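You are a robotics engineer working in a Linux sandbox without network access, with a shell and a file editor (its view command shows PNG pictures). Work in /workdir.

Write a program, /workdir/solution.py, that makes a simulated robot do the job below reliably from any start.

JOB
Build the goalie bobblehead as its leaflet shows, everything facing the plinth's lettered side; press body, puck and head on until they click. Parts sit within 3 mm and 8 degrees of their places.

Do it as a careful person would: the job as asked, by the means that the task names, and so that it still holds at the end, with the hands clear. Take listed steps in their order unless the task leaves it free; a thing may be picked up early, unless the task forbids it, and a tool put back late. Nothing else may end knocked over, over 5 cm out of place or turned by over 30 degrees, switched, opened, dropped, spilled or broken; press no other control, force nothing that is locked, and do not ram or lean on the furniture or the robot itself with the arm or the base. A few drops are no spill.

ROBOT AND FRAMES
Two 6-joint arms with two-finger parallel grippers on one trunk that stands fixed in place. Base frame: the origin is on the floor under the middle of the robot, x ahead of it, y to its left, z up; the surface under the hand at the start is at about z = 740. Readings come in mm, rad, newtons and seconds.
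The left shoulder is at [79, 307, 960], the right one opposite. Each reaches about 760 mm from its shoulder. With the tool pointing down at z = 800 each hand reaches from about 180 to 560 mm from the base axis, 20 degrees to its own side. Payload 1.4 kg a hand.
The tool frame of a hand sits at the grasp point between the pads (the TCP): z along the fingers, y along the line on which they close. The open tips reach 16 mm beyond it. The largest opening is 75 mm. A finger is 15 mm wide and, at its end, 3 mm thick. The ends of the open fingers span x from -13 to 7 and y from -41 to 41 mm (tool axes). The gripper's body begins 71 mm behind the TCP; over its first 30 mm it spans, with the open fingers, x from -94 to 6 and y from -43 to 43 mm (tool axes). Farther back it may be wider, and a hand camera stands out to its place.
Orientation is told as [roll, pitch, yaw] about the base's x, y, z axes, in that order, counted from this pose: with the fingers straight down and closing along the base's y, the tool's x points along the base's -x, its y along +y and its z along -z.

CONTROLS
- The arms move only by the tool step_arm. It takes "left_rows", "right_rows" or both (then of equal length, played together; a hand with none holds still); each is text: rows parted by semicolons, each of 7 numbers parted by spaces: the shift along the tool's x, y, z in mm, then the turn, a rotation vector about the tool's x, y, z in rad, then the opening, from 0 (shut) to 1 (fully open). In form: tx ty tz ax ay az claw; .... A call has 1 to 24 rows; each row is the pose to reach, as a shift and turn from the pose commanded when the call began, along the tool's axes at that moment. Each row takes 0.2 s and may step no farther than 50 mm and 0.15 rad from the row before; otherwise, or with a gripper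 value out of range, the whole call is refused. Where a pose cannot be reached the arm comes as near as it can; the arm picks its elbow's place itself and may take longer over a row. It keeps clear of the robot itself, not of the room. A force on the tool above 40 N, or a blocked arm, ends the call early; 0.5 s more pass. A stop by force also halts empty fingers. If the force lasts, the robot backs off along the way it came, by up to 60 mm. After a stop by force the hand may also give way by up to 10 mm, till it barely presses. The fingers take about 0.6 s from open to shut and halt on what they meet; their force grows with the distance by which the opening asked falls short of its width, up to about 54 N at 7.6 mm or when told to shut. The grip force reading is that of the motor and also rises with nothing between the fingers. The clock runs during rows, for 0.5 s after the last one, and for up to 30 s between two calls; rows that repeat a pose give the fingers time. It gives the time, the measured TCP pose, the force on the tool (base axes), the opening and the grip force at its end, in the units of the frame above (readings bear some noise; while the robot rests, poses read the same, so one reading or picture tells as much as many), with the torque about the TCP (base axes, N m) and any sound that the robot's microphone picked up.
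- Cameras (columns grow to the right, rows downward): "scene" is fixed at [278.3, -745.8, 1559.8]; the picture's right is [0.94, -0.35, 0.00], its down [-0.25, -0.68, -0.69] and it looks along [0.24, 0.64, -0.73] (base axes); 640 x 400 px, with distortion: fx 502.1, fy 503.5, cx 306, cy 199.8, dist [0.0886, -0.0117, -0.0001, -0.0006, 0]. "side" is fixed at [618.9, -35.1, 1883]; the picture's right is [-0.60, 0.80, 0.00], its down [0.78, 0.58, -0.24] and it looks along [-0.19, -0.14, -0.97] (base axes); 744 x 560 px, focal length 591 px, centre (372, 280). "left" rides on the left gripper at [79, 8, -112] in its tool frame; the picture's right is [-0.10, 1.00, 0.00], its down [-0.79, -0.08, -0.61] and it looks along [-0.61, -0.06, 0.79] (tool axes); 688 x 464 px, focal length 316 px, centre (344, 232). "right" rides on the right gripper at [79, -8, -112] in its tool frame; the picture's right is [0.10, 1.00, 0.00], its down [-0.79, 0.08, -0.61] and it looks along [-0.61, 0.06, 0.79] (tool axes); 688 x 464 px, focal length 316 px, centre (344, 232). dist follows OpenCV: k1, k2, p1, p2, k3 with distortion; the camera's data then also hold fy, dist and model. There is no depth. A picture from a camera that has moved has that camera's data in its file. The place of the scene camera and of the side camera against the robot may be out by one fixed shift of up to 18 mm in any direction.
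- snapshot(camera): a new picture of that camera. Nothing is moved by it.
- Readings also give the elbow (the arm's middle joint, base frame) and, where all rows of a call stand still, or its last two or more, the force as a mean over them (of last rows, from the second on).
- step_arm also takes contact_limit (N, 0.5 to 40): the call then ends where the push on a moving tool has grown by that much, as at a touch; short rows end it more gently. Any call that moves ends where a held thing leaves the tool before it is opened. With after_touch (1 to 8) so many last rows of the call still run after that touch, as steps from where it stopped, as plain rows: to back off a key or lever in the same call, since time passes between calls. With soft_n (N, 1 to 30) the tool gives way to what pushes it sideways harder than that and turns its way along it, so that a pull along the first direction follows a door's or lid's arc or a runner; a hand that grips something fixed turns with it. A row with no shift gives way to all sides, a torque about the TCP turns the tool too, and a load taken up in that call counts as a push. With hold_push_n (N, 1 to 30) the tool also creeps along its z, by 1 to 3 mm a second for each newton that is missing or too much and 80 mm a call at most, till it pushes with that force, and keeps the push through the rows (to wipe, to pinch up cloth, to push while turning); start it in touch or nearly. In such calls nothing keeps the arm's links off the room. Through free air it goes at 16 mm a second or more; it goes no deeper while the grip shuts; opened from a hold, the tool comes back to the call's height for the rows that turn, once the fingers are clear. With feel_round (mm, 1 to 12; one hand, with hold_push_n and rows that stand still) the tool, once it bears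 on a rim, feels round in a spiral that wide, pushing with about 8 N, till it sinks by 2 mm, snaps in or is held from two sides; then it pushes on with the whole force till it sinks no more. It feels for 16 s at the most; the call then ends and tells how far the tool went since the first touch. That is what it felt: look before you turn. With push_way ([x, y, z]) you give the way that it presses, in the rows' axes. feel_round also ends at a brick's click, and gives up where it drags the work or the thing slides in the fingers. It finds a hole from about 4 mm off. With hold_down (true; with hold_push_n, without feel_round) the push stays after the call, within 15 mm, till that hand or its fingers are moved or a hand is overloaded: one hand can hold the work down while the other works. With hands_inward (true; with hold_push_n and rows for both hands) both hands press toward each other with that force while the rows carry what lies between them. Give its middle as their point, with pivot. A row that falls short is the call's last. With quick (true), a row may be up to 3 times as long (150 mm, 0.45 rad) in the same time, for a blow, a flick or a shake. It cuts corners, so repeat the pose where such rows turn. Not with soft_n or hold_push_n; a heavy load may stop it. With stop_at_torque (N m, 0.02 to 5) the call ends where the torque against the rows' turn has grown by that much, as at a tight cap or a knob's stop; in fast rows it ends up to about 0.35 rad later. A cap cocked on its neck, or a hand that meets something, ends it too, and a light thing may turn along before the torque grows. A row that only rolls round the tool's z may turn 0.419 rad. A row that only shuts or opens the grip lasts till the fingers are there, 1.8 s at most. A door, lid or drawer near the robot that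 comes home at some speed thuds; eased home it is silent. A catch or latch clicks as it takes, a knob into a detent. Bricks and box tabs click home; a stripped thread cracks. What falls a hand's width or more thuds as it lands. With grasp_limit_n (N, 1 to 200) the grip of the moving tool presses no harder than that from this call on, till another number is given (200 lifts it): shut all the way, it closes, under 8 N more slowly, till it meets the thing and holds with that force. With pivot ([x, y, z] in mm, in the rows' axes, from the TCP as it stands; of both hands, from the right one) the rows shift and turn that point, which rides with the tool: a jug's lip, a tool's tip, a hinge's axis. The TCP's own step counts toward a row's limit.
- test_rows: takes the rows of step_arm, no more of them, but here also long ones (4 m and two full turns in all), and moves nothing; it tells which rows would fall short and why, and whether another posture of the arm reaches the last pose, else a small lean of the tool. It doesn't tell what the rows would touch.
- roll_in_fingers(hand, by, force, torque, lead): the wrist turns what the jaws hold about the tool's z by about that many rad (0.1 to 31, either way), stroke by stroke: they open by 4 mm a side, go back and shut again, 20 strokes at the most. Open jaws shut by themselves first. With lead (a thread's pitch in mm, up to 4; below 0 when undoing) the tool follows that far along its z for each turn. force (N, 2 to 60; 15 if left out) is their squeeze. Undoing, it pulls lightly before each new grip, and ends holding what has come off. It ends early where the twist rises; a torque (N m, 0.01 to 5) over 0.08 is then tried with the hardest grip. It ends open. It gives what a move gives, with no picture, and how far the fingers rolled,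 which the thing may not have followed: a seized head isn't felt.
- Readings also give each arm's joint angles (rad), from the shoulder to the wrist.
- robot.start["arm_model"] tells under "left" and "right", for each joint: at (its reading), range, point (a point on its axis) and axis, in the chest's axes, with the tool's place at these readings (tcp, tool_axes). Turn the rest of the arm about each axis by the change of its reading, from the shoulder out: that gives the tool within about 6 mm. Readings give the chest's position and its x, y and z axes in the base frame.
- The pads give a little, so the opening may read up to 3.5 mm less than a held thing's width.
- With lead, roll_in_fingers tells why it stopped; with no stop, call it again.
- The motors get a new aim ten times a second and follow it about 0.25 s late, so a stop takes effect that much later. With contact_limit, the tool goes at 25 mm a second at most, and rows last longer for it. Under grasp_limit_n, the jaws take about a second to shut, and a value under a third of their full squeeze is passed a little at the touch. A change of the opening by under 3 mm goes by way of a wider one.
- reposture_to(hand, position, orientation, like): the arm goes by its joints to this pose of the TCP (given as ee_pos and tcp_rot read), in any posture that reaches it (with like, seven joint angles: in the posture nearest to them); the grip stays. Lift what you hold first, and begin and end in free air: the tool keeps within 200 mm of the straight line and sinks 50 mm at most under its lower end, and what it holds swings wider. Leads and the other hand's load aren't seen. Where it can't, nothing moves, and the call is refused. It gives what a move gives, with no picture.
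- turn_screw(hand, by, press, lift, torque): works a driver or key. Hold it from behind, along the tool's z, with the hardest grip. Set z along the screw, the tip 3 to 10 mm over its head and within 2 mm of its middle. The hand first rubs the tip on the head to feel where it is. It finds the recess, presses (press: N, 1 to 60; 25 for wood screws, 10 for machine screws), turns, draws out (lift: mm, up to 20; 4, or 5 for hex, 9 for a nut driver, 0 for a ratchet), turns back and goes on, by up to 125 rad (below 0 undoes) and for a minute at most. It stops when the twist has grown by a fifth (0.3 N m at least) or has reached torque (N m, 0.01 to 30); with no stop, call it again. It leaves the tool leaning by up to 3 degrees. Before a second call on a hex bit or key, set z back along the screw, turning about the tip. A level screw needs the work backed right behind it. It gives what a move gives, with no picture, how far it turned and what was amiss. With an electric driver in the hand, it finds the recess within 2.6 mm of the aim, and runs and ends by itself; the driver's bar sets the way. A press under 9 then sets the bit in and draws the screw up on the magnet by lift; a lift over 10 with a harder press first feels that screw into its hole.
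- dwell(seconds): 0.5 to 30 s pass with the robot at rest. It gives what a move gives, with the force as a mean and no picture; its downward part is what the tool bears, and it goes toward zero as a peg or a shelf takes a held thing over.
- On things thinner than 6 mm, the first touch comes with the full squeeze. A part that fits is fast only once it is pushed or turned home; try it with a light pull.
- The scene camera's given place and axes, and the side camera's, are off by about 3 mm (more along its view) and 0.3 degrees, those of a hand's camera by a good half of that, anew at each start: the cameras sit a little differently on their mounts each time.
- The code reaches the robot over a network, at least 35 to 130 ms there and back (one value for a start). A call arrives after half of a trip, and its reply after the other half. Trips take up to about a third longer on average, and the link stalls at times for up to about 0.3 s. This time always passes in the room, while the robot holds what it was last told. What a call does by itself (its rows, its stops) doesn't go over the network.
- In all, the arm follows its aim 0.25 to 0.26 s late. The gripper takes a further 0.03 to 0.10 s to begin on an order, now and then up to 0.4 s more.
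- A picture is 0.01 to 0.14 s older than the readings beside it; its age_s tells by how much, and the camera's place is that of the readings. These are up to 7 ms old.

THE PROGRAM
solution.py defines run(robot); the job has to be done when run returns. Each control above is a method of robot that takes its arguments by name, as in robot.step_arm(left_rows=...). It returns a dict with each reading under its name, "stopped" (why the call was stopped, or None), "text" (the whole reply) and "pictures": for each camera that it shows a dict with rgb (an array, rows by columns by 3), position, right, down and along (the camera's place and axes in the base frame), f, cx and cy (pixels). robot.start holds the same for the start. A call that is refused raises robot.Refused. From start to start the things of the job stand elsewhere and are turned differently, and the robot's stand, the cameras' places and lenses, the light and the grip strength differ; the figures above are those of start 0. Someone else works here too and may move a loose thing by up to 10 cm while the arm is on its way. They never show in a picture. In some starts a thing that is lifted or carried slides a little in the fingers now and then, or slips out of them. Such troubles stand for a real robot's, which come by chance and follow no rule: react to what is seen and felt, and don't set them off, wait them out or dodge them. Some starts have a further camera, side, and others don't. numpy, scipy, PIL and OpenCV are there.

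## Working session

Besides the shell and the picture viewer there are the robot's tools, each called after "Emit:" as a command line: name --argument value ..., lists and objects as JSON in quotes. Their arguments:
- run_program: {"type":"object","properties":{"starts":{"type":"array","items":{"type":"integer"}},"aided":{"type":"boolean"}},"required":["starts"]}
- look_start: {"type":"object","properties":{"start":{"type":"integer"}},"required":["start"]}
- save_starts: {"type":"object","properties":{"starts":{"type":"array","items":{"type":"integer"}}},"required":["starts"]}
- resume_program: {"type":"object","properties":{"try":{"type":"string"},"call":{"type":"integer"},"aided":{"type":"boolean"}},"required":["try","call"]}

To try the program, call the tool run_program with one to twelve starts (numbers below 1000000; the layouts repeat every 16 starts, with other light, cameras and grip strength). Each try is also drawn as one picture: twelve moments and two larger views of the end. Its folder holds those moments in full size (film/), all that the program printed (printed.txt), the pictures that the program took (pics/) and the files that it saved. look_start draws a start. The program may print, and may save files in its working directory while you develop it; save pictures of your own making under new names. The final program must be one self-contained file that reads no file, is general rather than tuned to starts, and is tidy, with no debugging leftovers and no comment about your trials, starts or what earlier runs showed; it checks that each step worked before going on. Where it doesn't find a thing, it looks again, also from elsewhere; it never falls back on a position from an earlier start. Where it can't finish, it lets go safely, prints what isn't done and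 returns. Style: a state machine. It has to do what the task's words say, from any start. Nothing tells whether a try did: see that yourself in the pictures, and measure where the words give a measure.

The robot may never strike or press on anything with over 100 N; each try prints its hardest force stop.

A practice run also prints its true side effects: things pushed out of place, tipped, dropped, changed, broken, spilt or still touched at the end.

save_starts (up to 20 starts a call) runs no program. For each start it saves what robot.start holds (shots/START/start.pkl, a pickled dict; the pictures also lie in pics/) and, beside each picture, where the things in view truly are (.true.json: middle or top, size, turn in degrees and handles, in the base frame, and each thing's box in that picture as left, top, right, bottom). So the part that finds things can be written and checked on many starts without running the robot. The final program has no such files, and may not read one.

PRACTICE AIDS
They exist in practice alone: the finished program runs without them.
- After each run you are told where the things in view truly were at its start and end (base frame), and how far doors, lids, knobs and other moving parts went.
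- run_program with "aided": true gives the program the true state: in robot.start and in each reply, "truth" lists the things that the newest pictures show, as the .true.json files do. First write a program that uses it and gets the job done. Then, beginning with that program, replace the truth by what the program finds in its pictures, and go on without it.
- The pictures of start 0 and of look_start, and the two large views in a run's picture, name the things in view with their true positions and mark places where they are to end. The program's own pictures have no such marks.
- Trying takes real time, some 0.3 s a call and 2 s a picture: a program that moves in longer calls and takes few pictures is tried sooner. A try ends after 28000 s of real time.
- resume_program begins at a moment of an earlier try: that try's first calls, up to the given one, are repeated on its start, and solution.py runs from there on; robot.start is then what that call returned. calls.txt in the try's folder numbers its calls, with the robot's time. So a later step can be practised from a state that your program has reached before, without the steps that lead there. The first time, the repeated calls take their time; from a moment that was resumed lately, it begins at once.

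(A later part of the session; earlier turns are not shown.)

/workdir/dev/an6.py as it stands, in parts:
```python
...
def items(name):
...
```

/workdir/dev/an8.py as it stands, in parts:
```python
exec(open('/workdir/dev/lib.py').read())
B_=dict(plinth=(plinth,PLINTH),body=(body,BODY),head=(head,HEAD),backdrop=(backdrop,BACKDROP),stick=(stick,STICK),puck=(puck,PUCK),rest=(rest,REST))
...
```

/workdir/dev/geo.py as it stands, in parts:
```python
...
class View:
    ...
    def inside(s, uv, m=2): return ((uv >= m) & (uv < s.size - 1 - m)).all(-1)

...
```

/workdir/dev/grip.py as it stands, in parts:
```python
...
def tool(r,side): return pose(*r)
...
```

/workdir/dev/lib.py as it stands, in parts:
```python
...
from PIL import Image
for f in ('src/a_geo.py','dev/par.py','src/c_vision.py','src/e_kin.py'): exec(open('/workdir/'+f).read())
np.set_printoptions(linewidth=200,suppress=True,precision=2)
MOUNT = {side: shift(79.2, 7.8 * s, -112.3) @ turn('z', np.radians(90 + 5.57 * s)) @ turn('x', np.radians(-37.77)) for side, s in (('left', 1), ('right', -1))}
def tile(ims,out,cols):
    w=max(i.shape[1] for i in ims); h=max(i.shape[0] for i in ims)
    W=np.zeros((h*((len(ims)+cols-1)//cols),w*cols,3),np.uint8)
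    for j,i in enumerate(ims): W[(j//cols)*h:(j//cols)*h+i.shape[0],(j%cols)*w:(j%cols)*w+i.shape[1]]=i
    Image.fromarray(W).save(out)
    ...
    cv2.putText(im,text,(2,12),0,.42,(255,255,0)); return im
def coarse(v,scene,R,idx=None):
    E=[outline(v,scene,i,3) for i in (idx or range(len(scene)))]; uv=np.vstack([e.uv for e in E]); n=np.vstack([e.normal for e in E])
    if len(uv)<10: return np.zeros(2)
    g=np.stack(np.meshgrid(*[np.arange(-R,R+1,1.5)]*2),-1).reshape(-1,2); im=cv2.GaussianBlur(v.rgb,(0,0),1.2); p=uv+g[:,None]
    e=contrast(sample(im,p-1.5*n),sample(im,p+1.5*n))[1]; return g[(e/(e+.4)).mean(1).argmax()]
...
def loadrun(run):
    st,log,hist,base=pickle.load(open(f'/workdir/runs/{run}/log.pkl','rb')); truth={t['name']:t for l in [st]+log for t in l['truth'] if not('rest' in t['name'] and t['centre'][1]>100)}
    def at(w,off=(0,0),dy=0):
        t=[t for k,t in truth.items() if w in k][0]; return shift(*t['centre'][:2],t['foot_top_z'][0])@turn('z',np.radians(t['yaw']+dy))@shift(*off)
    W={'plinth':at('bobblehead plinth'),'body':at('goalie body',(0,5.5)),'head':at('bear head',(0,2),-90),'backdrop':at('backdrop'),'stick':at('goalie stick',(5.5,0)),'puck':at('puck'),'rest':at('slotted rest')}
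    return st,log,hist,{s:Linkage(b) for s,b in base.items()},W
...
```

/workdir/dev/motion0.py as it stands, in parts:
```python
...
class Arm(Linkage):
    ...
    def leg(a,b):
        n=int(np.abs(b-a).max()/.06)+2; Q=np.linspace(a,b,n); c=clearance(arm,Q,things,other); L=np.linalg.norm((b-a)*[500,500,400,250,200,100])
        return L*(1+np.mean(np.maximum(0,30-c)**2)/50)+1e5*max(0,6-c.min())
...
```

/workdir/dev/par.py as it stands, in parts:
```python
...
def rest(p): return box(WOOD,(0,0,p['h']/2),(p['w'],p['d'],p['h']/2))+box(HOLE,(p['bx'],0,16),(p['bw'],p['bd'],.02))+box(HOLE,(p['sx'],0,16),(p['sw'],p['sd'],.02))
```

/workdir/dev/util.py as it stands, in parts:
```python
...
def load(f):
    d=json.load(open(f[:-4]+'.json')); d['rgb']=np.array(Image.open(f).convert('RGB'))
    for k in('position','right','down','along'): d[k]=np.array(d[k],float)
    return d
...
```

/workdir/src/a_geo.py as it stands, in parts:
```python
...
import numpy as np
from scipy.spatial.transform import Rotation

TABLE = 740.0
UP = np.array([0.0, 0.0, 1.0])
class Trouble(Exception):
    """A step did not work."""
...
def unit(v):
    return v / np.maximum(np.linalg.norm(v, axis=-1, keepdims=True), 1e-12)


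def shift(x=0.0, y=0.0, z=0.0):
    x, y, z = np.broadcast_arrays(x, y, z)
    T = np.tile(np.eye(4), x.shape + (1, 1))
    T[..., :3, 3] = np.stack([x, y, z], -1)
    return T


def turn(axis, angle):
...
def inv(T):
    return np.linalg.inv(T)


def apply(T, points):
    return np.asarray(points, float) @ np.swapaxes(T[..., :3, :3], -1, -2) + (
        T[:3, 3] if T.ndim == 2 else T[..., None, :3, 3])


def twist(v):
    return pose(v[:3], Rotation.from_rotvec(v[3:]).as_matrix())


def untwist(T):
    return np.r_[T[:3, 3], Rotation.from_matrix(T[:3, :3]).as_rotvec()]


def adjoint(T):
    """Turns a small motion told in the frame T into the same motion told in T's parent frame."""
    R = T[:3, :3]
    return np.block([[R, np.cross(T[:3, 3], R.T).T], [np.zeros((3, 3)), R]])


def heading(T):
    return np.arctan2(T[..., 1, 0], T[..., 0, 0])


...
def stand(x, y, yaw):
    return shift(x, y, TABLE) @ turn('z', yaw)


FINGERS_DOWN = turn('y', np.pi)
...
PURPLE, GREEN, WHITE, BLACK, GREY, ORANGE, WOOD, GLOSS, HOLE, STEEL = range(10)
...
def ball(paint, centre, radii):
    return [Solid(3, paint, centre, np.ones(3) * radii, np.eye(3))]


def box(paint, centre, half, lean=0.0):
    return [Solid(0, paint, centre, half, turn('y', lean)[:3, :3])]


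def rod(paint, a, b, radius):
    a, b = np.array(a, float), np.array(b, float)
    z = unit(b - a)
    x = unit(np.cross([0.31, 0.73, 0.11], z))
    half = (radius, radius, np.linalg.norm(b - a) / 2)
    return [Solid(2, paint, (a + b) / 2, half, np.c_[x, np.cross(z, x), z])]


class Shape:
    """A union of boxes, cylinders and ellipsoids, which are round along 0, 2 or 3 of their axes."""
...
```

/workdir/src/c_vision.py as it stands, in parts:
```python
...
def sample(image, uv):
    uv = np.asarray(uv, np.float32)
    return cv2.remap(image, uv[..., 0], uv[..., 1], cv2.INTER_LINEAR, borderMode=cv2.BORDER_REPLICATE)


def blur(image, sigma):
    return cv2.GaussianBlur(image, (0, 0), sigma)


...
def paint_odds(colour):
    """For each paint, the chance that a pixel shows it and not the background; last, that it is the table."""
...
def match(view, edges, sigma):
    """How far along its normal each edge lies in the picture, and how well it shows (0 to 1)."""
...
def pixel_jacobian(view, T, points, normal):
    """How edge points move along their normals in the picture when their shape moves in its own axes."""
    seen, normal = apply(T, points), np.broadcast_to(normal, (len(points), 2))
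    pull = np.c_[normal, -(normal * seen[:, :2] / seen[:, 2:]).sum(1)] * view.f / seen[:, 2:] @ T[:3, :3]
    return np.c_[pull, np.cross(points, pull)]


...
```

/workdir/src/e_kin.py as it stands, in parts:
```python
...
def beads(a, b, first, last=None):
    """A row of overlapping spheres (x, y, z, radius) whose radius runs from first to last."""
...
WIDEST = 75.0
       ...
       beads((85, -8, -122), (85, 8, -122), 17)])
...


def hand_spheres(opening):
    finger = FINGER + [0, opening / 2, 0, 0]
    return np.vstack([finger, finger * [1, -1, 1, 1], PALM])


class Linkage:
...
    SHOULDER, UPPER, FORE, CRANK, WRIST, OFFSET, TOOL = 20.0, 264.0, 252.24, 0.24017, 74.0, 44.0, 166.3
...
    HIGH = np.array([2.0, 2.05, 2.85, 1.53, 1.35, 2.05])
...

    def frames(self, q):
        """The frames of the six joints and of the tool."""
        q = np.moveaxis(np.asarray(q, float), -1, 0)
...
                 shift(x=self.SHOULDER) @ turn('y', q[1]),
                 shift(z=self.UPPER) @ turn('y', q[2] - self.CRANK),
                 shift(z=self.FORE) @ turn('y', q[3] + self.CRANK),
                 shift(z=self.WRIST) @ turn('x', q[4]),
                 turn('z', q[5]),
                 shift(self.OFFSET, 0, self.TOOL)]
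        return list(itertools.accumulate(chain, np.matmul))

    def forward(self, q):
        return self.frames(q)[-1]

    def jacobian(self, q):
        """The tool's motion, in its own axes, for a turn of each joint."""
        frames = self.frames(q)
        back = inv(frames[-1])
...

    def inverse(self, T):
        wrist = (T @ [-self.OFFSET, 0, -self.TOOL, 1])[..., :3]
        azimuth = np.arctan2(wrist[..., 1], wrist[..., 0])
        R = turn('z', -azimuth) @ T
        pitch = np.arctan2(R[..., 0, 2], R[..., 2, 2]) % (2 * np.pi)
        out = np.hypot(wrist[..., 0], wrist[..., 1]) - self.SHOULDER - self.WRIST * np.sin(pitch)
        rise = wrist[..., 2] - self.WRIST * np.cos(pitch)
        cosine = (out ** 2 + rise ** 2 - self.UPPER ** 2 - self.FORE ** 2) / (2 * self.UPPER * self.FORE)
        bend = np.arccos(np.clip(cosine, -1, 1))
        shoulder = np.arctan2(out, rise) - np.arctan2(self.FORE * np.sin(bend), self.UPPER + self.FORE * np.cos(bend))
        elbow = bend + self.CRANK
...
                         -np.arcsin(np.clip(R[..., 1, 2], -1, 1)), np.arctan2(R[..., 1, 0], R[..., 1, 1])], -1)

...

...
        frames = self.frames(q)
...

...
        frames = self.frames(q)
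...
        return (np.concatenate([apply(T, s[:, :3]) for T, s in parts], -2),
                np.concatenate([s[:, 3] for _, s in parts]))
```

```bash
cd /workdir; cat > src/b_models.py <<'E'


# ---------------------------------------------------------------- the kit

def slot(x, y, z, half_length, half_width):
    return box(HOLE, (x, y, z), (half_length, half_width, 0.02))


def body_solids():
    solids = (box(GREY, (0, 0, 4.6), (20, 12, 4.6)) + ball(BLACK, (0, 0, 49.8), (19, 12.5, 10.6))
              + ball(PURPLE, (0, 0, 69.1), (19.5, 13.5, 24.7)) + ball(WHITE, (0, -14, 65.8), (4.4, 0.3, 3.6))
              + box(WHITE, (-21.2, -17.9, 57.6), (6.9, 2.4, 9.7)) + ball(ORANGE, (22, -16, 59.8), (9, 6.3, 10.1))
              + ball(BLACK, (0, 0, 90.1), (8.8, 8.8, 3.1)) + rod(STEEL, (0, 0, 92), (0, 0, 126), 4)
              + rod(WHITE, (0, 0, 126.4), (0, 0, 135.6), 4.4))
    for s in (-1, 1):
        elbow = (22.9 * s, -2.2, 65.9)
        solids += (box(WHITE, (10.5 * s, -1, 28.1), (6.9, 7.8, 18.9)) + ball(GREEN, (16.1 * s, 0, 80.9), (8.3, 8.3, 9))
                   + rod(PURPLE, (18.6 * s, 0, 78.8), elbow, 6.4) + ball(PURPLE, elbow, 6.4)
                   + rod(PURPLE, elbow, (21.3 * s, -14.1, 58.4), 5.5)
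                   + ball(WHITE, (5.8 * s, -14, 69.8), (1.8, 0.3, 2.3)) + ball(WHITE, (2.2 * s, -14, 73.2), (1.8, 0.3, 2.3)))
        for z in (19, 28, 37):
            solids += box(GREEN, (10.5 * s, -1, z), (8.1, 9, 0.8))
    return solids


def head_solids():
    solids = (rod(BLACK, (0, 0, 0), (0, 0, 6.1), 13.9) + ball(WHITE, (0, 0, 29.9), (21, 20.2, 25))
              + ball(WHITE, (0, -17.2, 17.9), (10.5, 10.9, 9)) + ball(BLACK, (0, -27.1, 20.5), (4.6, 2.8, 2.5))
              + ball(PURPLE, (0, 1.2, 44.8), (23.6, 26.3, 18.1)) + ball(PURPLE, (0, 4.7, 39.5), (22.8, 22.5, 13.8))
              + rod(PURPLE, (0, 3.4, 22.9), (0, 3.4, 41.2), 19.7))
    for s in (-1, 1):
        solids += (ball(WHITE, (21.1 * s, -0.6, 57.2), (8.5, 3.7, 8.6)) + ball(WHITE, (6.9 * s, -4, 18.4), 14.4)
                   + ball(BLACK, (8.5 * s, -18.6, 30.3), 1.8) + ball(PURPLE, (22.4 * s, -3.7, 37), (1.4, 5.8, 5.3)))
    stripe = [(0, 0.2 - 28.1 * np.cos(a), 42.1 + 21.2 * np.sin(a)) for a in np.radians(np.linspace(22, 178, 9))]
    for a, b in zip(stripe, stripe[1:]):
        solids += rod(GREEN, a, b, 1.1)
    return solids


SHAFT_LEAN = 0.19
SHAPES = {name: Shape(solids) for name, solids in {
    'plinth': (box(GLOSS, (0, 0, 9), (48, 43, 9)) + slot(0, 34, 18, 37.45, 2.9) + slot(0, 0, 18, 21.2, 13.05)
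               + slot(-6, -31, 18, 21.35, 3.1) + rod(STEEL, (33, -29, 18), (33, -29, 24), 1.35)),
    'rest': box(WOOD, (0, 0, 8), (100, 25, 8)) + slot(47.5, 0, 16, 37, 2.5) + slot(-50.5, 0, 16, 21, 2.5),
    'backdrop': (box(GREY, (0, 0, 45), (36, 2, 45)) + box(PURPLE, (0, -2, 35.85), (35.3, 0.02, 35.15))
                 + box(GREEN, (0, -2, 80.15), (35.3, 0.02, 9.15))),
    'body': body_solids(),
    'stick': (box(BLACK, (0, 0, 6), (20, 2, 6)) + box(WOOD, (-17.8, 0, 26.5), (4.9, 1.95, 17.5), -SHAFT_LEAN)
              + box(WOOD, (-24.2, 0, 60), (3, 1.9, 20), -SHAFT_LEAN)),
    'puck': rod(BLACK, (0, 0, 0), (0, 0, 10), 8.9),
    'head': head_solids()}.items()}
IN_REST = {'backdrop': shift(47.5, 0, 6), 'stick': shift(-50.5, 0, 7)}

# The leaflet's steps: what each part goes on, where it ends, how far it slides in, and whether it clicks.
Seat = namedtuple('Seat', 'base pose depth clicks')
SEATS = {'backdrop': Seat('plinth', shift(0, 34, 8), 10, False),
         'body': Seat('plinth', shift(0, 0, 12), 6, True),
         'stick': Seat('plinth', shift(-6, -31, 12), 6, False),
         'puck': Seat('plinth', shift(33, -29, 18), 6, True),
         'head': Seat('body', shift(0, 0, 126), 10, True)}
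E
python3 - <<'E'
import re
s=open('/workdir/src/e_kin.py').read()
i=s.index('class Linkage:')
s=s[:i]+'''class Linkage:
    """An arm's kinematics from its foot on. Joints: azimuth, shoulder, elbow, wrist pitch, wrist yaw, roll."""
    SHOULDER, UPPER, FORE, CRANK, WRIST, OFFSET, TOOL = 20.0, 264.0, 252.24, 0.24017, 74.0, 44.0, 166.3
    AXES = (2, 1, 1, 1, 0, 2)
    LOW = np.array([-2.0, -1.0, 0.42, -1.53, -1.35, -2.05])
    HIGH = np.array([2.0, 2.05, 2.85, 1.53, 1.35, 2.05])
    GIVE = np.array([0, 0.7, 0.8, 9.5, 20, 0]) * 1.2e-5    # under the hand's weight, per mm of its lever

    def frames(self, q):
        """The frames of the six joints and of the tool."""
        q = np.moveaxis(np.asarray(q, float), -1, 0)
        chain = [turn('z', q[0]),
                 shift(x=self.SHOULDER) @ turn('y', q[1]),
                 shift(z=self.UPPER) @ turn('y', q[2] - self.CRANK),
                 shift(z=self.FORE) @ turn('y', q[3] + self.CRANK),
                 shift(z=self.WRIST) @ turn('x', q[4]),
                 turn('z', q[5]),
                 shift(self.OFFSET, 0, self.TOOL)]
        return list(itertools.accumulate(chain, np.matmul))

    def forward(self, q):
        return self.frames(q)[-1]

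    def jacobian(self, q):
        """The tool's motion, in its own axes, for a turn of each joint."""
        frames = self.frames(q)
        back = inv(frames[-1])
        return np.array([adjoint(back @ T)[:, 3 + axis] for T, axis in zip(frames, self.AXES)]).T

    def inverse(self, T):
        wrist = (T @ [-self.OFFSET, 0, -self.TOOL, 1])[..., :3]
        azimuth = np.arctan2(wrist[..., 1], wrist[..., 0])
        R = turn('z', -azimuth) @ T
        pitch = np.arctan2(R[..., 0, 2], R[..., 2, 2]) % (2 * np.pi)
        out = np.hypot(wrist[..., 0], wrist[..., 1]) - self.SHOULDER - self.WRIST * np.sin(pitch)
        rise = wrist[..., 2] - self.WRIST * np.cos(pitch)
        cosine = (out ** 2 + rise ** 2 - self.UPPER ** 2 - self.FORE ** 2) / (2 * self.UPPER * self.FORE)
        bend = np.arccos(np.clip(cosine, -1, 1))
        shoulder = np.arctan2(out, rise) - np.arctan2(self.FORE * np.sin(bend), self.UPPER + self.FORE * np.cos(bend))
        elbow = bend + self.CRANK
        return np.stack([azimuth, shoulder, elbow, pitch - shoulder - elbow,
                         -np.arcsin(np.clip(R[..., 1, 2], -1, 1)), np.arctan2(R[..., 1, 0], R[..., 1, 1])], -1)

    def margin(self, q):
        """How far postures keep from the joints' limits; it is negative for a pose that is out of reach."""
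        return np.minimum(q - self.LOW, self.HIGH - q).min(-1)

    def sag(self, q):
        frames = self.frames(q)
        middle = (frames[-1] @ [-self.OFFSET, 0, -110, 1])[..., :3]
        levers = [np.cross(middle - T[..., :3, 3], T[..., :3, axis])[..., 2] for T, axis in zip(frames, self.AXES)]
        return self.GIVE * np.stack(levers, -1)

    def spheres(self, q, hand):
        """Centres (postures x spheres x 3) and radii of spheres that fill the arm and the hand."""
        frames = self.frames(q)
        parts = ((frames[1], UPPER_ARM), (frames[2], FOREARM), (frames[3], WRIST), (frames[6], hand))
        return (np.concatenate([apply(T, s[:, :3]) for T, s in parts], -2),
                np.concatenate([s[:, 3] for _, s in parts]))
'''
s=s.replace('''

def hand_spheres''','''
UPPER_ARM, FOREARM = beads((0, 0, 140), (0, 0, 264), 52), beads((0, 0, 40), (0, 0, 252), 54)
WRIST = beads((-60, 0, 30), (-60, 0, 74), 45)


def hand_spheres''').replace("17)])\n\nUPPER","17)])\nUPPER")
open('/workdir/src/e_kin.py','w').write(s)
E
sed -n 1,30p src/e_kin.py; cat runs/008_start16/calls.txt | head -12; python3 - <<'E'
import pickle
st=pickle.load(open('/workdir/shots/0/start.pkl','rb'))
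print(st['arm_model']['right']); print(st['text'][:1500] if 'text' in st else st.keys())
E
```

```text
# ---------------------------------------------------------------- the arms' build

def beads(a, b, first, last=None):
    """A row of overlapping spheres (x, y, z, radius) whose radius runs from first to last."""
    a, b = np.r_[a, first], np.r_[b, last or first]
    spheres, t = [b], 0.0
    while t < 1:
        spheres.append(a + t * (b - a))
        t += max(1.2 * spheres[-1][3], 3.0) / np.linalg.norm(b[:3] - a[:3])
    return np.array(spheres)


WIDEST = 75.0
FINGER = np.vstack([
    beads((5, 1.5, 14.5), (-7, 14, -58), 1.5, 13.5), beads((2, 1.5, 14.5), (-30, 14, -58), 1.5, 13.5),
    beads((-8, 2.5, 3), (-55, 14, -58), 2.5, 13.5), beads((-1, 1.5, 14.5), (-52, 7, -35), 1.5, 6),
    beads((-52, 7, -38), (-86, 10, -52), 7, 8), beads((-7, 14, -58), (-81, 14, -58), 13.5)])
PALM = np.vstack(
    [beads((x, -30, -71), (x, 30, -71), 14) for x in (-7, -25, -44, -63, -81)]
    + [beads((-45, 0, -105), (-45, 0, -175), 33), beads((-15, 0, -125), (80, 0, -125), 9),
       beads((85, -8, -122), (85, 8, -122), 17)])
UPPER_ARM, FOREARM = beads((0, 0, 140), (0, 0, 264), 52), beads((0, 0, 40), (0, 0, 252), 54)
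WRIST = beads((-60, 0, 30), (-60, 0, 74), 45)


def hand_spheres(opening):
    finger = FINGER + [0, opening / 2, 0, 0]
    return np.vstack([finger, finger * [1, -1, 1, 1], PALM])


1 3.0 s step_arm
2 6.3 s step_arm
3 8.1 s step_arm
4 8.2 s snapshot
5 10.9 s step_arm
6 11.0 s snapshot
7 13.7 s step_arm
8 13.8 s snapshot
9 18.4 s step_arm
10 20.3 s step_arm
11 20.4 s snapshot
12 23.1 s step_arm
{'at': [-0.80774, 0.09006, 0.0, 1.55963, 1.49487, 1.57411, -0.79447], 'range': [[-2.58309, 3.01942], [-1.53589, 2.05949], [0.0, 0.0], [0.03491, 3.05433], [-1.53589, 1.53589], [0.03491, 3.10669], [-2.05949, 2.05949]], 'point': [[60.0, -300.0, -40.9], [73.8, -314.4, 0.0], [73.8, -314.4, 0.0], [90.3, -331.6, 262.9], [262.3, -511.5, 303.4], [289.4, -540.0, 229.3], [262.0, -511.4, 194.1]], 'axis': [[0.0, 0.0, 1.0], [0.7228, 0.6911, 0.0], [0.0, 0.0, 0.0], [0.7228, 0.6911, 0.0], [0.7228, 0.6911, 0.0], [-0.6911, 0.7228, 0.003], [-0.0044, -0.0001, -1.0]], 'slides': [False, False, False, False, False, False, False], 'tcp': [217.4, -510.8, 63.3], 'tool_axes': [[-0.9999, 0.0133, 0.0044], [0.0133, 0.9999, -0.0002], [-0.0044, -0.0001, -1.0]]}
time: 0.0
left_ee_pos: [297.6, 405.9, 957.6]
left_tcp_rot: [-0.002, 0.01, 0.012]
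left_contact_force: [0.5, 0.5, 0.5]
left_moment: [0.02, 0.0, 0.0]
left_width: 75.2
left_grip_force: 0.0
left_joint angles: [-0.36, 0.124, 0.0, 1.785, 1.244, 1.573, -0.349]
left_elbow: [107.3, 315.8, 1220.5]
right_ee_pos: [217.5, -510.8, 1023.4]
right_tcp_rot: [0.0, 0.005, -0.014]
right_contact_force: [-0.6, -0.2, 0.1]
right_moment: [0.03, -0.03, 0.0]
right_width: 74.9
right_grip_force: 0.1
right_joint angles: [-0.808, 0.091, 0.0, 1.56, 1.496, 1.574, -0.794]
right_elbow: [88.5, -332.2, 1221.5]
chest position: [0.0, 0.2, 959.8]
chest axes: [[1.0, 0.0, 0.0], [0.0, 1.0, 0.0], [0.0, 0.0, 1.0]]
```

```bash
cd /workdir; python3 - <<'E'
s=open('src/e_kin.py').read()
s=s.rstrip()+'\n\n\nLINKAGE = Linkage()\n'
s='\n\n'+s.lstrip()
open('src/e_kin.py','w').write(s)
E
cat > src/f_belief.py <<'E'


# ---------------------------------------------------------------- what is believed to be where

SIDES = {'left': 1, 'right': -1}
FREE = 1e4


def doubt(across, up, tilt, yaw):
    return np.array([across, across, up, tilt, tilt, yaw])


class Belief:
    """A Kalman filter over a tree of frames: foot, arm, hand and camera of each side, and the things.

    A frame's six unknowns are a small motion in its own axes; an arm's are the errors of its joints.
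    The hand's frame holds what those errors do not explain, which fades as the arm moves on.
    """
    JOINT_DOUBT = np.array([0.02, 0.015, 0.015, 0.03, 0.035, 0.035])
    HAND_DOUBT = doubt(1.0, 1.0, 0.005, 0.005)

    def __init__(self, arms):
        names = [side + end for side in SIDES for end in (' foot', ' arm', '', ' camera')] + list(SHAPES)
        self.block = {name: slice(6 * i, 6 * i + 6) for i, name in enumerate(names)}
        self.P, self.total = np.zeros((6 * len(names),) * 2), np.zeros(6 * len(names))
        self.joints, self.errors, self.parent, self.local, self.axes = {}, {}, {}, {}, {}
        for side, sign in SIDES.items():
            mount = shift(79.2, 7.8 * sign, -112.3) @ turn('z', np.pi / 2 + 0.0972 * sign) @ turn('x', -0.6592)
            self.put(side + ' foot', 'world', arms[side].foot @ turn('y', -0.012), doubt(4, 1.5, 0.012, 0))
            self.put(side + ' arm', side + ' foot', np.eye(4), self.JOINT_DOUBT)
            self.put(side, side + ' arm', np.eye(4), self.HAND_DOUBT)
            self.put(side + ' camera', side, mount, doubt(1.3, 2.2, 0.004, 0.004))
            self.joints[side], self.errors[side] = arms[side].q, np.array([0, 0.005, 0.003, 0.02, 0, 0])
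            self.bend(side)

    def bend(self, side):
        q = self.joints[side] + self.errors[side]
        self.local[side + ' arm'], self.axes[side + ' arm'] = LINKAGE.forward(q), LINKAGE.jacobian(q)

    def locate(self, name):
        """A frame's pose in the world, and how it moves in its own axes with each unknown."""
        if name == 'world':
            return np.eye(4), np.zeros((6, len(self.P)))
        T, above = self.locate(self.parent[name])
        motion = adjoint(inv(self.local[name])) @ above
        motion[:, self.block[name]] = self.axes.get(name, np.eye(6))
        return T @ self.local[name], motion

    def between(self, base, name):
        (A, a), (B, b) = self.locate(base), self.locate(name)
        return inv(A) @ B, b - adjoint(inv(B) @ A) @ a

    def pose(self, name, base='world'):
        return self.between(base, name)[0]

    def spread(self, name, base):
        motion = self.between(base, name)[1]
        return motion @ self.P @ motion.T

    def scene(self, base, names):
        return [(SHAPES[name], self.pose(name, base)) for name in names]

    def things(self):
        return [name for name in SHAPES if name in self.parent]

    def root(self, name):
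        return self.root(self.parent[name]) if self.parent[name] in SHAPES else name

    def family(self, name):
        """A thing and all that is joined to it, the lowest first."""
        return [other for other in self.things() if self.root(other) == self.root(name)]

    def posture(self, side, hand):
        """The joint readings at which a hand truly has these poses."""
        q = LINKAGE.inverse(inv(self.local[side + ' foot']) @ hand @ inv(self.local[side]))
        return q - self.errors[side] - LINKAGE.sag(q)

    def spheres(self, side, q, hand):
        centres, radii = LINKAGE.spheres(q + self.errors[side] + LINKAGE.sag(q), hand)
        return apply(self.local[side + ' foot'], centres), radii

    def loosen(self, name, sigma, frame=np.eye(4)):
        """Adds doubt to a frame's pose, told about another frame whose pose in its axes is given."""
        self.P[self.block[name], self.block[name]] += adjoint(frame) * np.square(sigma) @ adjoint(frame).T

    def put(self, name, parent, T, sigma):
        self.parent[name], self.local[name] = parent, T
        self.P[self.block[name]] = self.P[:, self.block[name]] = 0
        self.loosen(name, sigma)

    def attach(self, name, parent):
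        change = np.eye(len(self.P))
        self.local[name], change[self.block[name]] = self.between(parent, name)
        self.parent[name], self.P = parent, change @ self.P @ change.T

    def arm_moved(self, side, joints):
        keep = np.exp(-np.abs(joints - self.joints[side]).sum() / 1.5 - 0.01)
        self.joints[side], self.local[side] = joints, twist(keep * untwist(self.local[side]))
        self.P[self.block[side]] *= keep
        self.P[:, self.block[side]] *= keep
        self.loosen(side, self.HAND_DOUBT * np.sqrt(1 - keep ** 2))
        self.bend(side)

    def moved(self, x=0.0, P=None):
        """A copy, with the unknowns changed by x."""
        other, x = copy.copy(self), x + np.zeros(len(self.P))
        other.P, other.total = (self.P if P is None else P).copy(), self.total + x
        other.parent, other.joints, other.axes = dict(self.parent), dict(self.joints), {}
        other.errors = {side: q + x[self.block[side + ' arm']] for side, q in self.errors.items()}
        other.local = {name: T @ twist(x[self.block[name]]) for name, T in self.local.items()}
        for side in SIDES:
            other.bend(side)
        return other

    def weigh(self, A, weight, miss):
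        """The most likely unknowns x and their covariance, given that A x should come to miss."""
        P = np.linalg.solve(np.eye(len(self.P)) + self.P @ (A.T * weight) @ A, self.P)
        return P @ (A.T * weight) @ miss, (P + P.T) / 2

    def told(self, name, base, T, sigma, frame=np.eye(4)):
        """The belief after learning a frame's pose against another, to sigma along the axes of `frame`."""
        now, A = self.between(base, name)
        into = adjoint(inv(frame))
        return self.moved(*self.weigh(into @ A, 1 / np.square(sigma), into @ untwist(inv(now) @ T)))

    def fitted(self, view, camera, outlines, guess, sigmas):
        """The belief after laying outlines on a picture's edges, and the share of each that lies on one."""
        x, P, shares = guess.total - self.total, self.P, {}
        for sigma in sigmas:
            trial, rows = self.moved(x), {}
            for name, edges in outlines(trial).items():
                if len(edges.uv) > 8:
                    T, motion = trial.between(camera, name)
                    miss, merit = match(view, edges, sigma)
                    A = pixel_jacobian(view, T, edges.points, edges.normal) @ motion
                    rows[name] = A, miss + A @ x, merit * 70 / max(len(miss), 40), merit
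            if not rows:
                break
            A, miss, weight, _ = map(np.concatenate, zip(*rows.values()))
            for _ in range(4):
                x, P = self.weigh(A, weight / (1 + ((miss - A @ x) / (0.5 * sigma)) ** 2), miss)
            shares = {name: np.mean((np.abs(miss - A @ x) < 0.8) & (merit > 0.1))
                      for name, (A, miss, _, merit) in rows.items()}
        return self.moved(x, P), shares
E
cat > src/g_arm.py <<'E'


# ---------------------------------------------------------------- driving an arm

class Arm:
    """Drives one arm. Its joints are soft and stick, so a command leads each moving joint by its lag."""
    LAG = np.array([0.007, 0.024, 0.013, 0.018, 0.015, 0.015])
    PLAY = np.array([3.3, 1.6, 0.2, 0.5, 1.1, 1.4]) / 1000
    STIFFNESS = np.array([80, 80, 80, 16, 16, 16]) * 1000.0

    def __init__(self, robot, side):
        model, chest = robot.start['arm_model'][side], np.array(robot.start['chest position'], float)
        self.robot, self.side, self.opening = robot, side, WIDEST
        self.foot = shift(*(chest + np.array(model['point'][0]) * [1, 1, 0]))
        self.command = LINKAGE.inverse(inv(self.foot) @ pose(chest + model['tcp'], np.transpose(model['tool_axes'])))
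        self.q, self.play, self.lag = self.command, np.zeros(6), np.array([-self.LAG, self.LAG])
        self.heard, self.listener = '', lambda: None
        self.read(robot.start)

    def read(self, reply):
        roll, pitch, yaw = reply[self.side + '_tcp_rot']
        tool = shift(*reply[self.side + '_ee_pos']) @ turn('z', yaw) @ turn('y', pitch) @ turn('x', roll) @ FINGERS_DOWN
        before, self.q = self.q, LINKAGE.inverse(inv(self.foot) @ tool)
        self.width, self.force = reply[self.side + '_width'], np.array(reply[self.side + '_contact_force'])
        far = np.abs(self.q - before) > 0.03
        self.play = np.where(far, self.q - self.command, self.play + before - self.q).clip(-self.PLAY, self.PLAY)
        self.heard += reply['text']
        self.listener()

    @property
    def joints(self):
        """The readings, less the gears' play and with the give under the hand's weight."""
        return self.q + self.play + LINKAGE.sag(self.q)

    def send(self, commands, **options):
        """Plays joint commands, one to a row; a step that is too long for a row is split."""
        path = [self.command]
        for q in commands:
            step = untwist(inv(LINKAGE.forward(path[-1])) @ LINKAGE.forward(q))
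            rows = int(max(np.linalg.norm(step[:3]) / 42, np.linalg.norm(step[3:]) / 0.13)) + 1
            path += list(np.linspace(path[-1], q, rows + 1)[1:])
        for i in range(1, len(path), 24):
            steps = inv(LINKAGE.forward(self.command)) @ LINKAGE.forward(path[i:i + 24])
            rows = ';'.join(' '.join(f'{v:.5f}' for v in (*untwist(T), self.opening / WIDEST)) for T in steps)
            reply = self.robot.step_arm(**{self.side + '_rows': rows}, **options)
            self.command = path[i:i + 24][-1]
            self.read(reply)
            if reply['stopped']:
                raise Trouble(f'the {self.side} arm was stopped: {reply["stopped"]}')

    def drive(self, rows, lead):
        """Passes through postures, a row each, and learns the lags from where the joints come to rest."""
        commands, start = [], self.q
        for a, b in zip([start, *rows], rows):
            lead = np.clip(lead + 10 * (b - a), *self.lag)
            commands.append(b + lead)
        self.send(commands + commands[-1:] * 2)
        short = rows[-1] - self.q
        stuck = np.abs(self.q - start) < 0.0004
        for lag, sign in zip(self.lag, (-1, 1)):
            lag += np.where(lead == lag, 0.6 * short + 0.002 * sign * stuck, 0).clip(-0.02, 0.02)
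            lag[:] = sign * np.clip(sign * lag, 0.1 * self.LAG, 3 * self.LAG)

    def follow(self, way, pace):
        """Goes along a line of postures, easing in and out, at up to `pace` mm a row."""
        way = np.array([self.q, *way])
        T = LINKAGE.forward(way)
        turns = Rotation.from_matrix((inv(T[:-1]) @ T[1:])[:, :3, :3]).magnitude()
        gone = np.r_[0, np.cumsum(np.maximum(np.linalg.norm(np.diff(T[:, :3, 3], axis=0), axis=1), 300 * turns))]
        t = np.linspace(0, 1, int(1.7 * gone[-1] / pace) + 3)[1:]
        t = gone[-1] * (t - 0.7 * np.sin(2 * np.pi * t) / (2 * np.pi))
        self.drive(np.transpose([np.interp(t, gone, q) for q in way.T]), np.clip(self.command - self.q, *self.lag) / 2)

    def nudge(self, step):
        """Turns some joints a little; the others are unloaded, so that their friction holds them."""
        self.drive([self.q + step], np.where(step > 0, self.lag[1], self.lag[0]) * (step != 0))

    def fingers(self, opening, **options):
        self.opening = opening
        self.send([self.q] * 3, **options)
E
```

```text
(no output)
```

```bash
cd /workdir; python3 - <<'E'
s=open('src/g_arm.py').read()
s=s.replace("""np.where(step > 0, self.lag[1], self.lag[0]) * (step != 0))""","""np.select([step < 0, step > 0], list(self.lag), self.lag.mean(0)))""")
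s=s.replace("self.send([self.q] * 3, **options)","self.send([self.q + self.lag.mean(0)] * 3, **options)")
open('src/g_arm.py','w').write(s)
s=open('src/a_geo.py').read()
s=s.replace("from scipy.spatial.transform import Rotation","from scipy import ndimage\nfrom scipy.spatial import Delaunay\nfrom scipy.spatial.distance import cdist\nfrom scipy.spatial.transform import Rotation")
open('src/a_geo.py','w').write(s)
E
cat > src/h_room.py <<'E'


# ---------------------------------------------------------------- keeping clear of things

STAND = Shape(box(GREY, (0, 0, 860), (152, 425, 32)) + rod(GREY, (-30, 0, 890), (-30, 0, 1600), 40))


class Ground:
    """Where the table was seen bare. What hides it elsewhere is taken for an obstacle.

    Among the parts and near the robot such an obstacle is taken to be low; farther off it may be
    the leaflet, so there it rises steeply from its edge.
    """
    CELL, CORNER, CELLS = 10.0, np.array([0.0, -1000.0, TABLE]), (110, 200, 50)

    def __init__(self, belief, views):
        self.cells = self.CORNER + self.CELL * np.moveaxis(np.indices((*self.CELLS[:2], 1))[..., 0], 0, -1)
        bare = np.zeros(self.CELLS[:2], bool)
        for view, camera in views:
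            uv = view.project(apply(inv(camera), self.cells))
            bare |= view.shows(uv) & (sample(blur(paint_odds(view.colour)[..., -1], 1.2), uv) > 0.5)
        bare = ndimage.binary_erosion(ndimage.binary_closing(bare))
        scene = belief.scene('world', belief.things())
        for shape, T in scene:
            bare |= shape.distance(apply(inv(T), self.cells)) < 45 + 0.5 * shape.high[2]
        corners = np.vstack([apply(T, shape.corners) for shape, T in scene])[:, :2]
        ring = 300 * turn('z', np.arange(16) * np.pi / 8)[:, :2, 0]
        near = np.vstack([corners] + [belief.pose(side + ' foot')[:2, 3] + ring for side in SIDES])
        self.inside = Delaunay(near).find_simplex(self.cells[..., :2]) >= 0
        slope = 2.7 * self.CELL * ndimage.distance_transform_edt(~bare & ~self.inside)
        self.height = np.where(bare, -1, np.where(self.inside, 55, np.clip(slope, 55, 280)))
        self.height[self.cells[..., 0] < 170] = -1
        self.free = self.CELL * ndimage.distance_transform_edt(self.CELL * np.arange(self.CELLS[2]) > self.height[..., None])

    def distance(self, points):
        cells = np.moveaxis((points - self.CORNER) / self.CELL, -1, 0)
        return ndimage.map_coordinates(self.free, cells, order=1, mode='nearest')

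    def spots(self, scene):
        """Places on the table with room around them to set a part down."""
        spots = self.cells[::4, ::4][self.inside[::4, ::4]]
        room = np.min([self.distance(spots)] + [shape.distance(apply(inv(T), spots)) for shape, T in scene], axis=0)
        return spots[(room > 62) & (spots[:, 0] > 280)]


def cargo_spheres(shape, T):
    """Spheres that fill a part's bounding box."""
    counts = np.ceil((shape.high - shape.low) / 16).astype(int)
    cell = (shape.high - shape.low) / counts
    centres = apply(T, shape.low + cell * (np.array(list(np.ndindex(*counts))) + 0.5))
    return np.c_[centres, np.full(len(centres), 0.4 * np.linalg.norm(cell))]


class Room:
    """All that one arm has to keep clear of."""
    LEVERS = np.array([500, 500, 400, 250, 200, 100])

    def __init__(self, belief, ground, side, ignored=()):
        self.belief, self.ground, self.side = belief, ground, side
        self.scene = belief.scene('world', [name for name in belief.things() if name not in ignored])
        other = next(name for name in SIDES if name != side)
        centres, radii = belief.spheres(other, belief.joints[other], hand_spheres(WIDEST))
        self.other = centres[radii > 12], radii[radii > 12] + 20

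    def clearance(self, q, hand):
        """The least gap at each posture; parts of the hand count as bigger the farther they are from its tips."""
        hand = hand + np.c_[0 * hand[:, :3], 0.04 * np.linalg.norm(hand[:, :3], axis=1)]
        centres, radii = self.belief.spheres(self.side, q, hand)
        gaps = [centres[..., 2] - TABLE - radii, STAND.distance(centres, radii)]
        gaps += [shape.distance(apply(inv(T), centres), radii) for shape, T in self.scene]
        if self.ground:
            gaps.append(self.ground.distance(centres) - radii)
        big = centres[:, radii > 12]
        apart = (cdist(big.reshape(-1, 3), self.other[0]) - self.other[1]).min(1).reshape(len(big), -1)
        return np.minimum(np.min(gaps, axis=(0, 2)), (apart - radii[radii > 12]).min(1))

    def route(self, start, goal, hand):
        """Postures from start to goal, by way of raised ones where that keeps clearer."""
        ends = self.clearance(np.array([start, goal]), hand)

        def raised(q):
            T = LINKAGE.forward(q)
            inward = -unit(T[:3, 3] * [1, 1, 0])
            Q = LINKAGE.inverse(np.array([shift(*(UP * up + inward * back)) @ T
                                          for up in (0, 50, 110, 180) for back in (0, 60, 140)][1:]))
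            return [q, *Q[LINKAGE.margin(Q) > 0.02], PARK * [0, 1, 1, 1, 1, 1] + q * [1, 0, 0, 0, 0, 0]]

        def length(a, b):
            return np.linalg.norm((b - a) * self.LEVERS)

        def cost(a, b, least):
            gap = self.clearance(np.linspace(a, b, int(length(a, b) / 18) + 2), hand)
            return length(a, b) * (1 + np.mean(np.maximum(0, 35 - gap) ** 2) / 60) + 1e5 * max(0, least - gap.min())

        least = np.minimum(ends - 2, 8)
        firsts = [(cost(start, a, least[0]), a) for a in raised(start)]
        lasts = [(cost(b, goal, least[1]), b) for b in raised(goal)]
        best, way = 2e4, None
        for (first, a), (last, b) in sorted(itertools.product(firsts, lasts),
                                            key=lambda pair: pair[0][0] + pair[1][0] + length(pair[0][1], pair[1][1])):
            if first + last + length(a, b) >= best:
                break
            total = first + last + cost(a, b, least.min())
            if total < best:
                best, way = total, [*np.linspace(start, a, 8)[1:], *np.linspace(a, b, 16)[1:], *np.linspace(b, goal, 8)[1:]]
        if way is None:
            raise Trouble(f'the {self.side} arm finds no clear way')
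        return way


PARK = np.array([0.6, -0.35, 1.9, 1.2, 0, 0])
E
cat > src/i_plan.py <<'E'


# ---------------------------------------------------------------- choosing grips

# A hold: the point between the pads, the lean of the closing line, the sides to come from, the spot of
# the pads that meets the point, the width there, the opening before and after, and its drawback.
Hold = namedtuple('Hold', 'centre lean spins pad width opening cost')
Grip = namedtuple('Grip', 'hand width opening way gate cost')
Leg = namedtuple('Leg', 'side grip start end final')
ROUND = np.arange(24) * np.pi / 12
HOLDS = {
    'backdrop': [Hold((0, 0, z), 0, (0, np.pi), (-2, 0, 3), 72, WIDEST, cost) for z, cost in ((50, 0), (65, 0.5), (80, 1.5))],
    'body': [Hold((0, -2, 66), 0, (0, np.pi), (-2, 0, 6), 58.6, WIDEST, 0),
             Hold((0, 0, 81), 0, (0, np.pi), (-2, 0, 6), 48.8, WIDEST, 1)],
    'stick': [Hold((-15 - (z - 12) * np.tan(SHAFT_LEAN), 0, z), -SHAFT_LEAN, (0, np.pi), (0, 0, 8), 6, 24, cost)
              for z, cost in ((54, 0), (70, 1))],
    'puck': [Hold((0, 0, 6), 0, (0,), (3, 0, 13), 18, 32, 0)],
    'head': [Hold((0, 1, 43), 0, [spin], (-2, 0, 4), 47 + 6 * np.sin(spin) ** 2, WIDEST, 0) for spin in ROUND]}


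def grips(name):
    """The grips on a part. Each comes in along `way`; its fingers are clear of the part `gate` mm before."""
    shape, found = SHAPES[name], []
    for hold in HOLDS[name]:
        for spin, pitch in itertools.product(hold.spins, np.arange(0.1, 1.35, 0.15)):
            facing = shift(*hold.centre) @ turn('y', hold.lean) @ turn('z', np.pi / 2 + spin)
            hand = facing @ turn('y', -pitch) @ FINGERS_DOWN @ shift(*-np.array(hold.pad))
            way = facing[:3, 0] if name == 'backdrop' else hand[:3, 2]
            spheres = hand_spheres(hold.opening)
            centres, radii = apply(hand, spheres[:, :3]), spheres[:, 3]
            passing = centres - np.arange(0, 90, 4.0)[:, None, None] * way
            gap = shape.distance(passing, radii).min(1)
            if gap.min() > min(4, (hold.opening - hold.width) / 2 - 0.6):
                gate = 4.0 * np.flatnonzero(gap < (hold.opening - hold.width) / 2 + 3).max(initial=3) + 6
                found.append(Grip(hand, hold.width, hold.opening, way, gate, hold.cost + 6 * (pitch - 0.45) ** 2))
    return found


def backed(grip, distance):
    return shift(*(-distance * grip.way)) @ grip.hand


def strain(q):
    """How much worse than an easy one each posture is; infinite where it is out of reach."""
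    margin = LINKAGE.margin(q)
    return np.where(margin > 0.07, 30 * np.maximum(0, 0.35 - margin) ** 2 + 0.5 * q[..., 4] ** 2
                    + 2 * np.maximum(0, 1.2 - q[..., 2]) ** 2, np.inf)


def plan_leg(belief, ground, name, starts, goals):
    """The first leg of the cheapest way from a start pose to a goal, setting the part down between legs."""
    rooms = {side: Room(belief, ground, side, [name]) for side in SIDES}
    spots = ground.spots(rooms['left'].scene)
    yaws = heading(goals[0]) + ROUND[::2]
    poses = np.concatenate([starts, goals, stand(spots[:, :1], spots[:, 1:2], yaws).reshape(-1, 4, 4)])
    ends = np.arange(len(starts), len(starts) + len(goals))
    options = list(itertools.product(SIDES, grips(name)))
    cost = np.transpose([grip.cost / 2 + strain(belief.posture(side, poses @ grip.hand)) for side, grip in options])
    cost[ends] *= 2
    checked = set()

    def crowding(i, k):
        side, grip = options[k]
        hands = [poses[i] @ backed(grip, d) for d in np.linspace(0, grip.gate + 25, 4)]
        q = belief.posture(side, np.array(hands + [shift(z=z) @ hands[0] for z in (15, 40)]))
        gap = rooms[side].clearance(q, hand_spheres(grip.opening)).min()
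        return np.inf if gap < 0 or LINKAGE.margin(q).min() < 0.04 else max(0, 10 - gap) ** 2 / 25

    for _ in range(3000):
        reached, trail, best = np.where(np.arange(len(poses)) < len(starts), 0, np.inf), [], (np.inf, [])
        for legs in range(3):
            origin = (reached[:, None] + cost).argmin(0)
            held = reached[origin] + cost[origin, np.arange(len(options))] + 12
            if held.min() >= best[0]:
                break
            choice = (held + cost).argmin(1)
            reached = held[choice] + cost[np.arange(len(poses)), choice]
            trail.append((origin, choice))
            end, path = ends[reached[ends].argmin()], []
            total = reached[end]
            for origin, choice in trail[::-1]:
                path = [(origin[choice[end]], choice[end]), (end, choice[end])] + path
                end = path[0][0]
            best = min(best, (total, path))
            reached[:ends[-1] + 1] = np.inf
        if best[0] == np.inf:
            break
        fresh = set(best[1]) - checked
        if not fresh:
            (start, k), (end, _) = best[1][:2]
            return Leg(*options[k], poses[start], poses[end], end in ends)
        for pair in fresh:
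            cost[pair] += crowding(*pair)
        checked |= fresh
    raise Trouble(f'no grip brings the {name} to its place')
E
cat > dev/lib2.py <<'E'
import sys,pickle,json,glob,os,time
from PIL import Image
for f in sorted(glob.glob('/workdir/src/*.py')): exec(compile(open(f).read(),f,'exec'))
np.set_printoptions(linewidth=200,suppress=True,precision=2)
_s=open('/workdir/dev/lib.py').read(); exec(_s[_s.index('def tile'):_s.index('def coarse')])
def truth_poses(things):
    W={}
    for t in things:
        for w,n,off,dy in(('bobblehead plinth','plinth',(0,0),0),('goalie body','body',(0,5.5),0),('bear head','head',(0,2),-90),('backdrop board','backdrop',(0,0),0),('goalie stick','stick',(5.5,0),0),('tiny puck','puck',(0,0),0)):
            if w in t['name']: W[n]=shift(*t['centre'][:2],t['foot_top_z'][0])@turn('z',np.radians(t['yaw']+dy))@shift(*off)
    return W
def layout(s):
    W=truth_poses([t for f in glob.glob(f'/workdir/shots/{s}/pics/*.true.json') for t in json.load(open(f))['things']])
    W.setdefault('plinth',stand(605,-150,-np.pi/2)); W['rest']=W['backdrop']@inv(IN_REST['backdrop']); return W
class Fake:
    def __init__(s,n): s.start=pickle.load(open(f'/workdir/shots/{n}/start.pkl','rb'))
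E
cat > dev/dry.py <<'E'
exec(open('/workdir/dev/lib2.py').read())
for s in map(int,sys.argv[1:]):
    W=layout(s); r=Fake(s); arms={k:Arm(r,k) for k in SIDES}; b=Belief(arms)
    for k,sg in SIDES.items(): b.arm_moved(k,PARK*[sg,1,1,1,1,1])
    for n,T in W.items(): b.put(n,'world',T,doubt(1,1,.01,.01))
    class V:
        def project(s,p): return p[...,:2]
        def shows(s,uv):
            p=apply(inv(W['plinth']),np.dstack([uv,0*uv[...,0]])); return (uv[...,0]>220)&~((p[...,1]>125)&(abs(p[...,0])<260))&(p[...,0]>-330)
        colour=np.zeros((5,5,3),np.float32)
    g=Ground(b,[(V(),np.eye(4))]); out=[]; t0=time.time()
    for n,seat in SEATS.items():
        for _ in range(4):
            spin=turn('z',ROUND) if n=='puck' else np.eye(4)[None]
            try: leg=plan_leg(b,g,n,b.pose(n)@spin,b.pose(seat.base)@seat.pose@spin)
            except Trouble as e: out.append('FAIL '+n); b.put(n,seat.base,seat.pose,doubt(1,1,.01,.01)); break
            H=leg.grip.hand; q=[b.posture(leg.side,T@H) for T in(leg.start,leg.end)]
            out.append('%s:%s z%.0f p%.2f s%.0f g%.0f m%.2f/%.2f'%(n[:4],leg.side[0],H[2,3],np.arccos(-H[2,2]),np.degrees(np.arctan2(-H[1,1],-H[0,1])),leg.grip.gate,*LINKAGE.margin(np.array(q)))+('' if leg.final else ' ->(%.0f,%.0f)'%tuple(leg.end[:2,3])))
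            b.put(n,'world',leg.end,doubt(1,1,.01,.01))
            if leg.final: break
    print(s,'%.0fs'%(time.time()-t0),' | '.join(out),flush=True)
E
(python3 dev/dry.py 0 1 2 3 4 5 6 7 > /tmp/d1 2>&1 &  python3 dev/dry.py 8 9 10 11 12 13 14 15 >/tmp/d2 2>&1; wait); cat /tmp/d1 /tmp/d2
```

```text
0 3s back:r z52 p0.55 s-0 g30 m0.99/0.40 | FAIL body | stic:r z76 p0.72 s-0 g26 m1.13/0.92 | FAIL puck | head:r z46 p0.40 s-90 g30 m1.03/0.35 ->(400,-80) | head:r z45 p0.70 s15 g54 m0.56/0.79
1 2s back:r z52 p0.40 s-0 g38 m1.03/1.13 | FAIL body | stic:r z76 p0.72 s-0 g26 m0.57/0.77 | FAIL puck | head:r z46 p0.40 s15 g54 m0.77/0.79
2 3s back:r z50 p1.00 s-0 g22 m0.45/0.71 ->(480,-40) | back:l z52 p0.40 s-0 g38 m0.41/0.98 | FAIL body | stic:r z76 p0.72 s-0 g26 m1.05/0.52 | FAIL puck | head:l z46 p0.40 s-120 g42 m0.46/0.56
3 3s back:r z52 p0.25 s-0 g46 m0.82/0.78 | FAIL body | stic:r z76 p0.72 s-0 g26 m0.72/0.65 | FAIL puck | head:r z46 p0.40 s-75 g34 m1.15/0.35 ->(400,-80) | head:r z46 p0.40 s30 g54 m0.90/0.74
4 2s back:r z52 p0.40 s-0 g38 m0.78/1.04 | FAIL body | stic:r z76 p0.72 s-0 g26 m0.55/0.82 | FAIL puck | head:r z46 p0.40 s30 g54 m0.53/0.71
5 2s back:r z52 p0.40 s-0 g38 m0.87/0.95 | FAIL body | stic:r z76 p0.72 s-0 g26 m0.18/0.86 | FAIL puck | head:r z46 p0.40 s-0 g54 m1.04/0.67
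6 2s FAIL backdrop | FAIL body | stic:r z76 p0.72 s-0 g26 m1.01/0.96 | FAIL puck | head:r z45 p0.55 s-0 g50 m0.71/0.88
7 2s back:r z68 p0.10 s-0 g46 m0.61/0.66 | FAIL body | stic:r z76 p0.72 s-0 g26 m0.46/0.74 | FAIL puck | head:r z46 p0.25 s75 g34 m0.28/0.51
8 3s FAIL backdrop | FAIL body | stic:r z76 p0.72 s-0 g26 m0.67/0.92 | FAIL puck | head:l z46 p0.40 s-165 g54 m0.88/0.41 ->(360,0) | head:r z45 p0.70 s15 g54 m0.63/0.79
9 2s FAIL backdrop | FAIL body | stic:r z76 p0.72 s-0 g26 m1.10/0.90 | FAIL puck | head:r z45 p0.55 s-0 g50 m0.47/0.81
10 2s back:r z52 p0.40 s-0 g38 m0.83/1.10 | FAIL body | stic:r z76 p0.72 s-0 g26 m0.49/0.62 | FAIL puck | head:r z46 p0.40 s30 g54 m0.39/0.80
11 2s back:r z52 p0.55 s-0 g30 m0.69/0.90 | FAIL body | stic:r z76 p0.72 s-0 g26 m0.16/0.62 | FAIL puck | head:r z46 p0.40 s-0 g54 m0.86/0.80
12 4s back:r z80 p1.00 s-0 g22 m0.51/1.00 | FAIL body | stic:r z76 p0.72 s-0 g26 m0.59/0.90 | FAIL puck | head:r z45 p0.70 s-105 g42 m0.66/0.72 ->(440,-520) | head:r z45 p0.55 s-0 g50 m0.34/0.81
13 3s back:r z52 p0.40 s-0 g38 m0.88/0.63 ->(360,-480) | back:r z83 p0.10 s-0 g30 m0.84/0.32 | FAIL body | stic:r z76 p0.72 s-0 g26 m0.91/0.82 | FAIL puck | head:r z46 p0.40 s-30 g54 m0.49/0.58
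14 3s back:r z52 p0.40 s-0 g38 m0.93/0.80 | FAIL body | stic:r z76 p0.72 s-0 g26 m0.87/0.81 | FAIL puck | head:l z46 p0.40 s-105 g30 m0.37/0.58 ->(320,80) | head:r z46 p0.40 s15 g54 m1.05/0.65
15 4s FAIL backdrop | FAIL body | stic:r z58 p1.01 s-0 g22 m0.34/0.83 | FAIL puck | head:l z46 p0.40 s60 g34 m0.76/0.35 ->(360,-40) | head:l z46 p0.40 s-45 g38 m1.15/0.74
```

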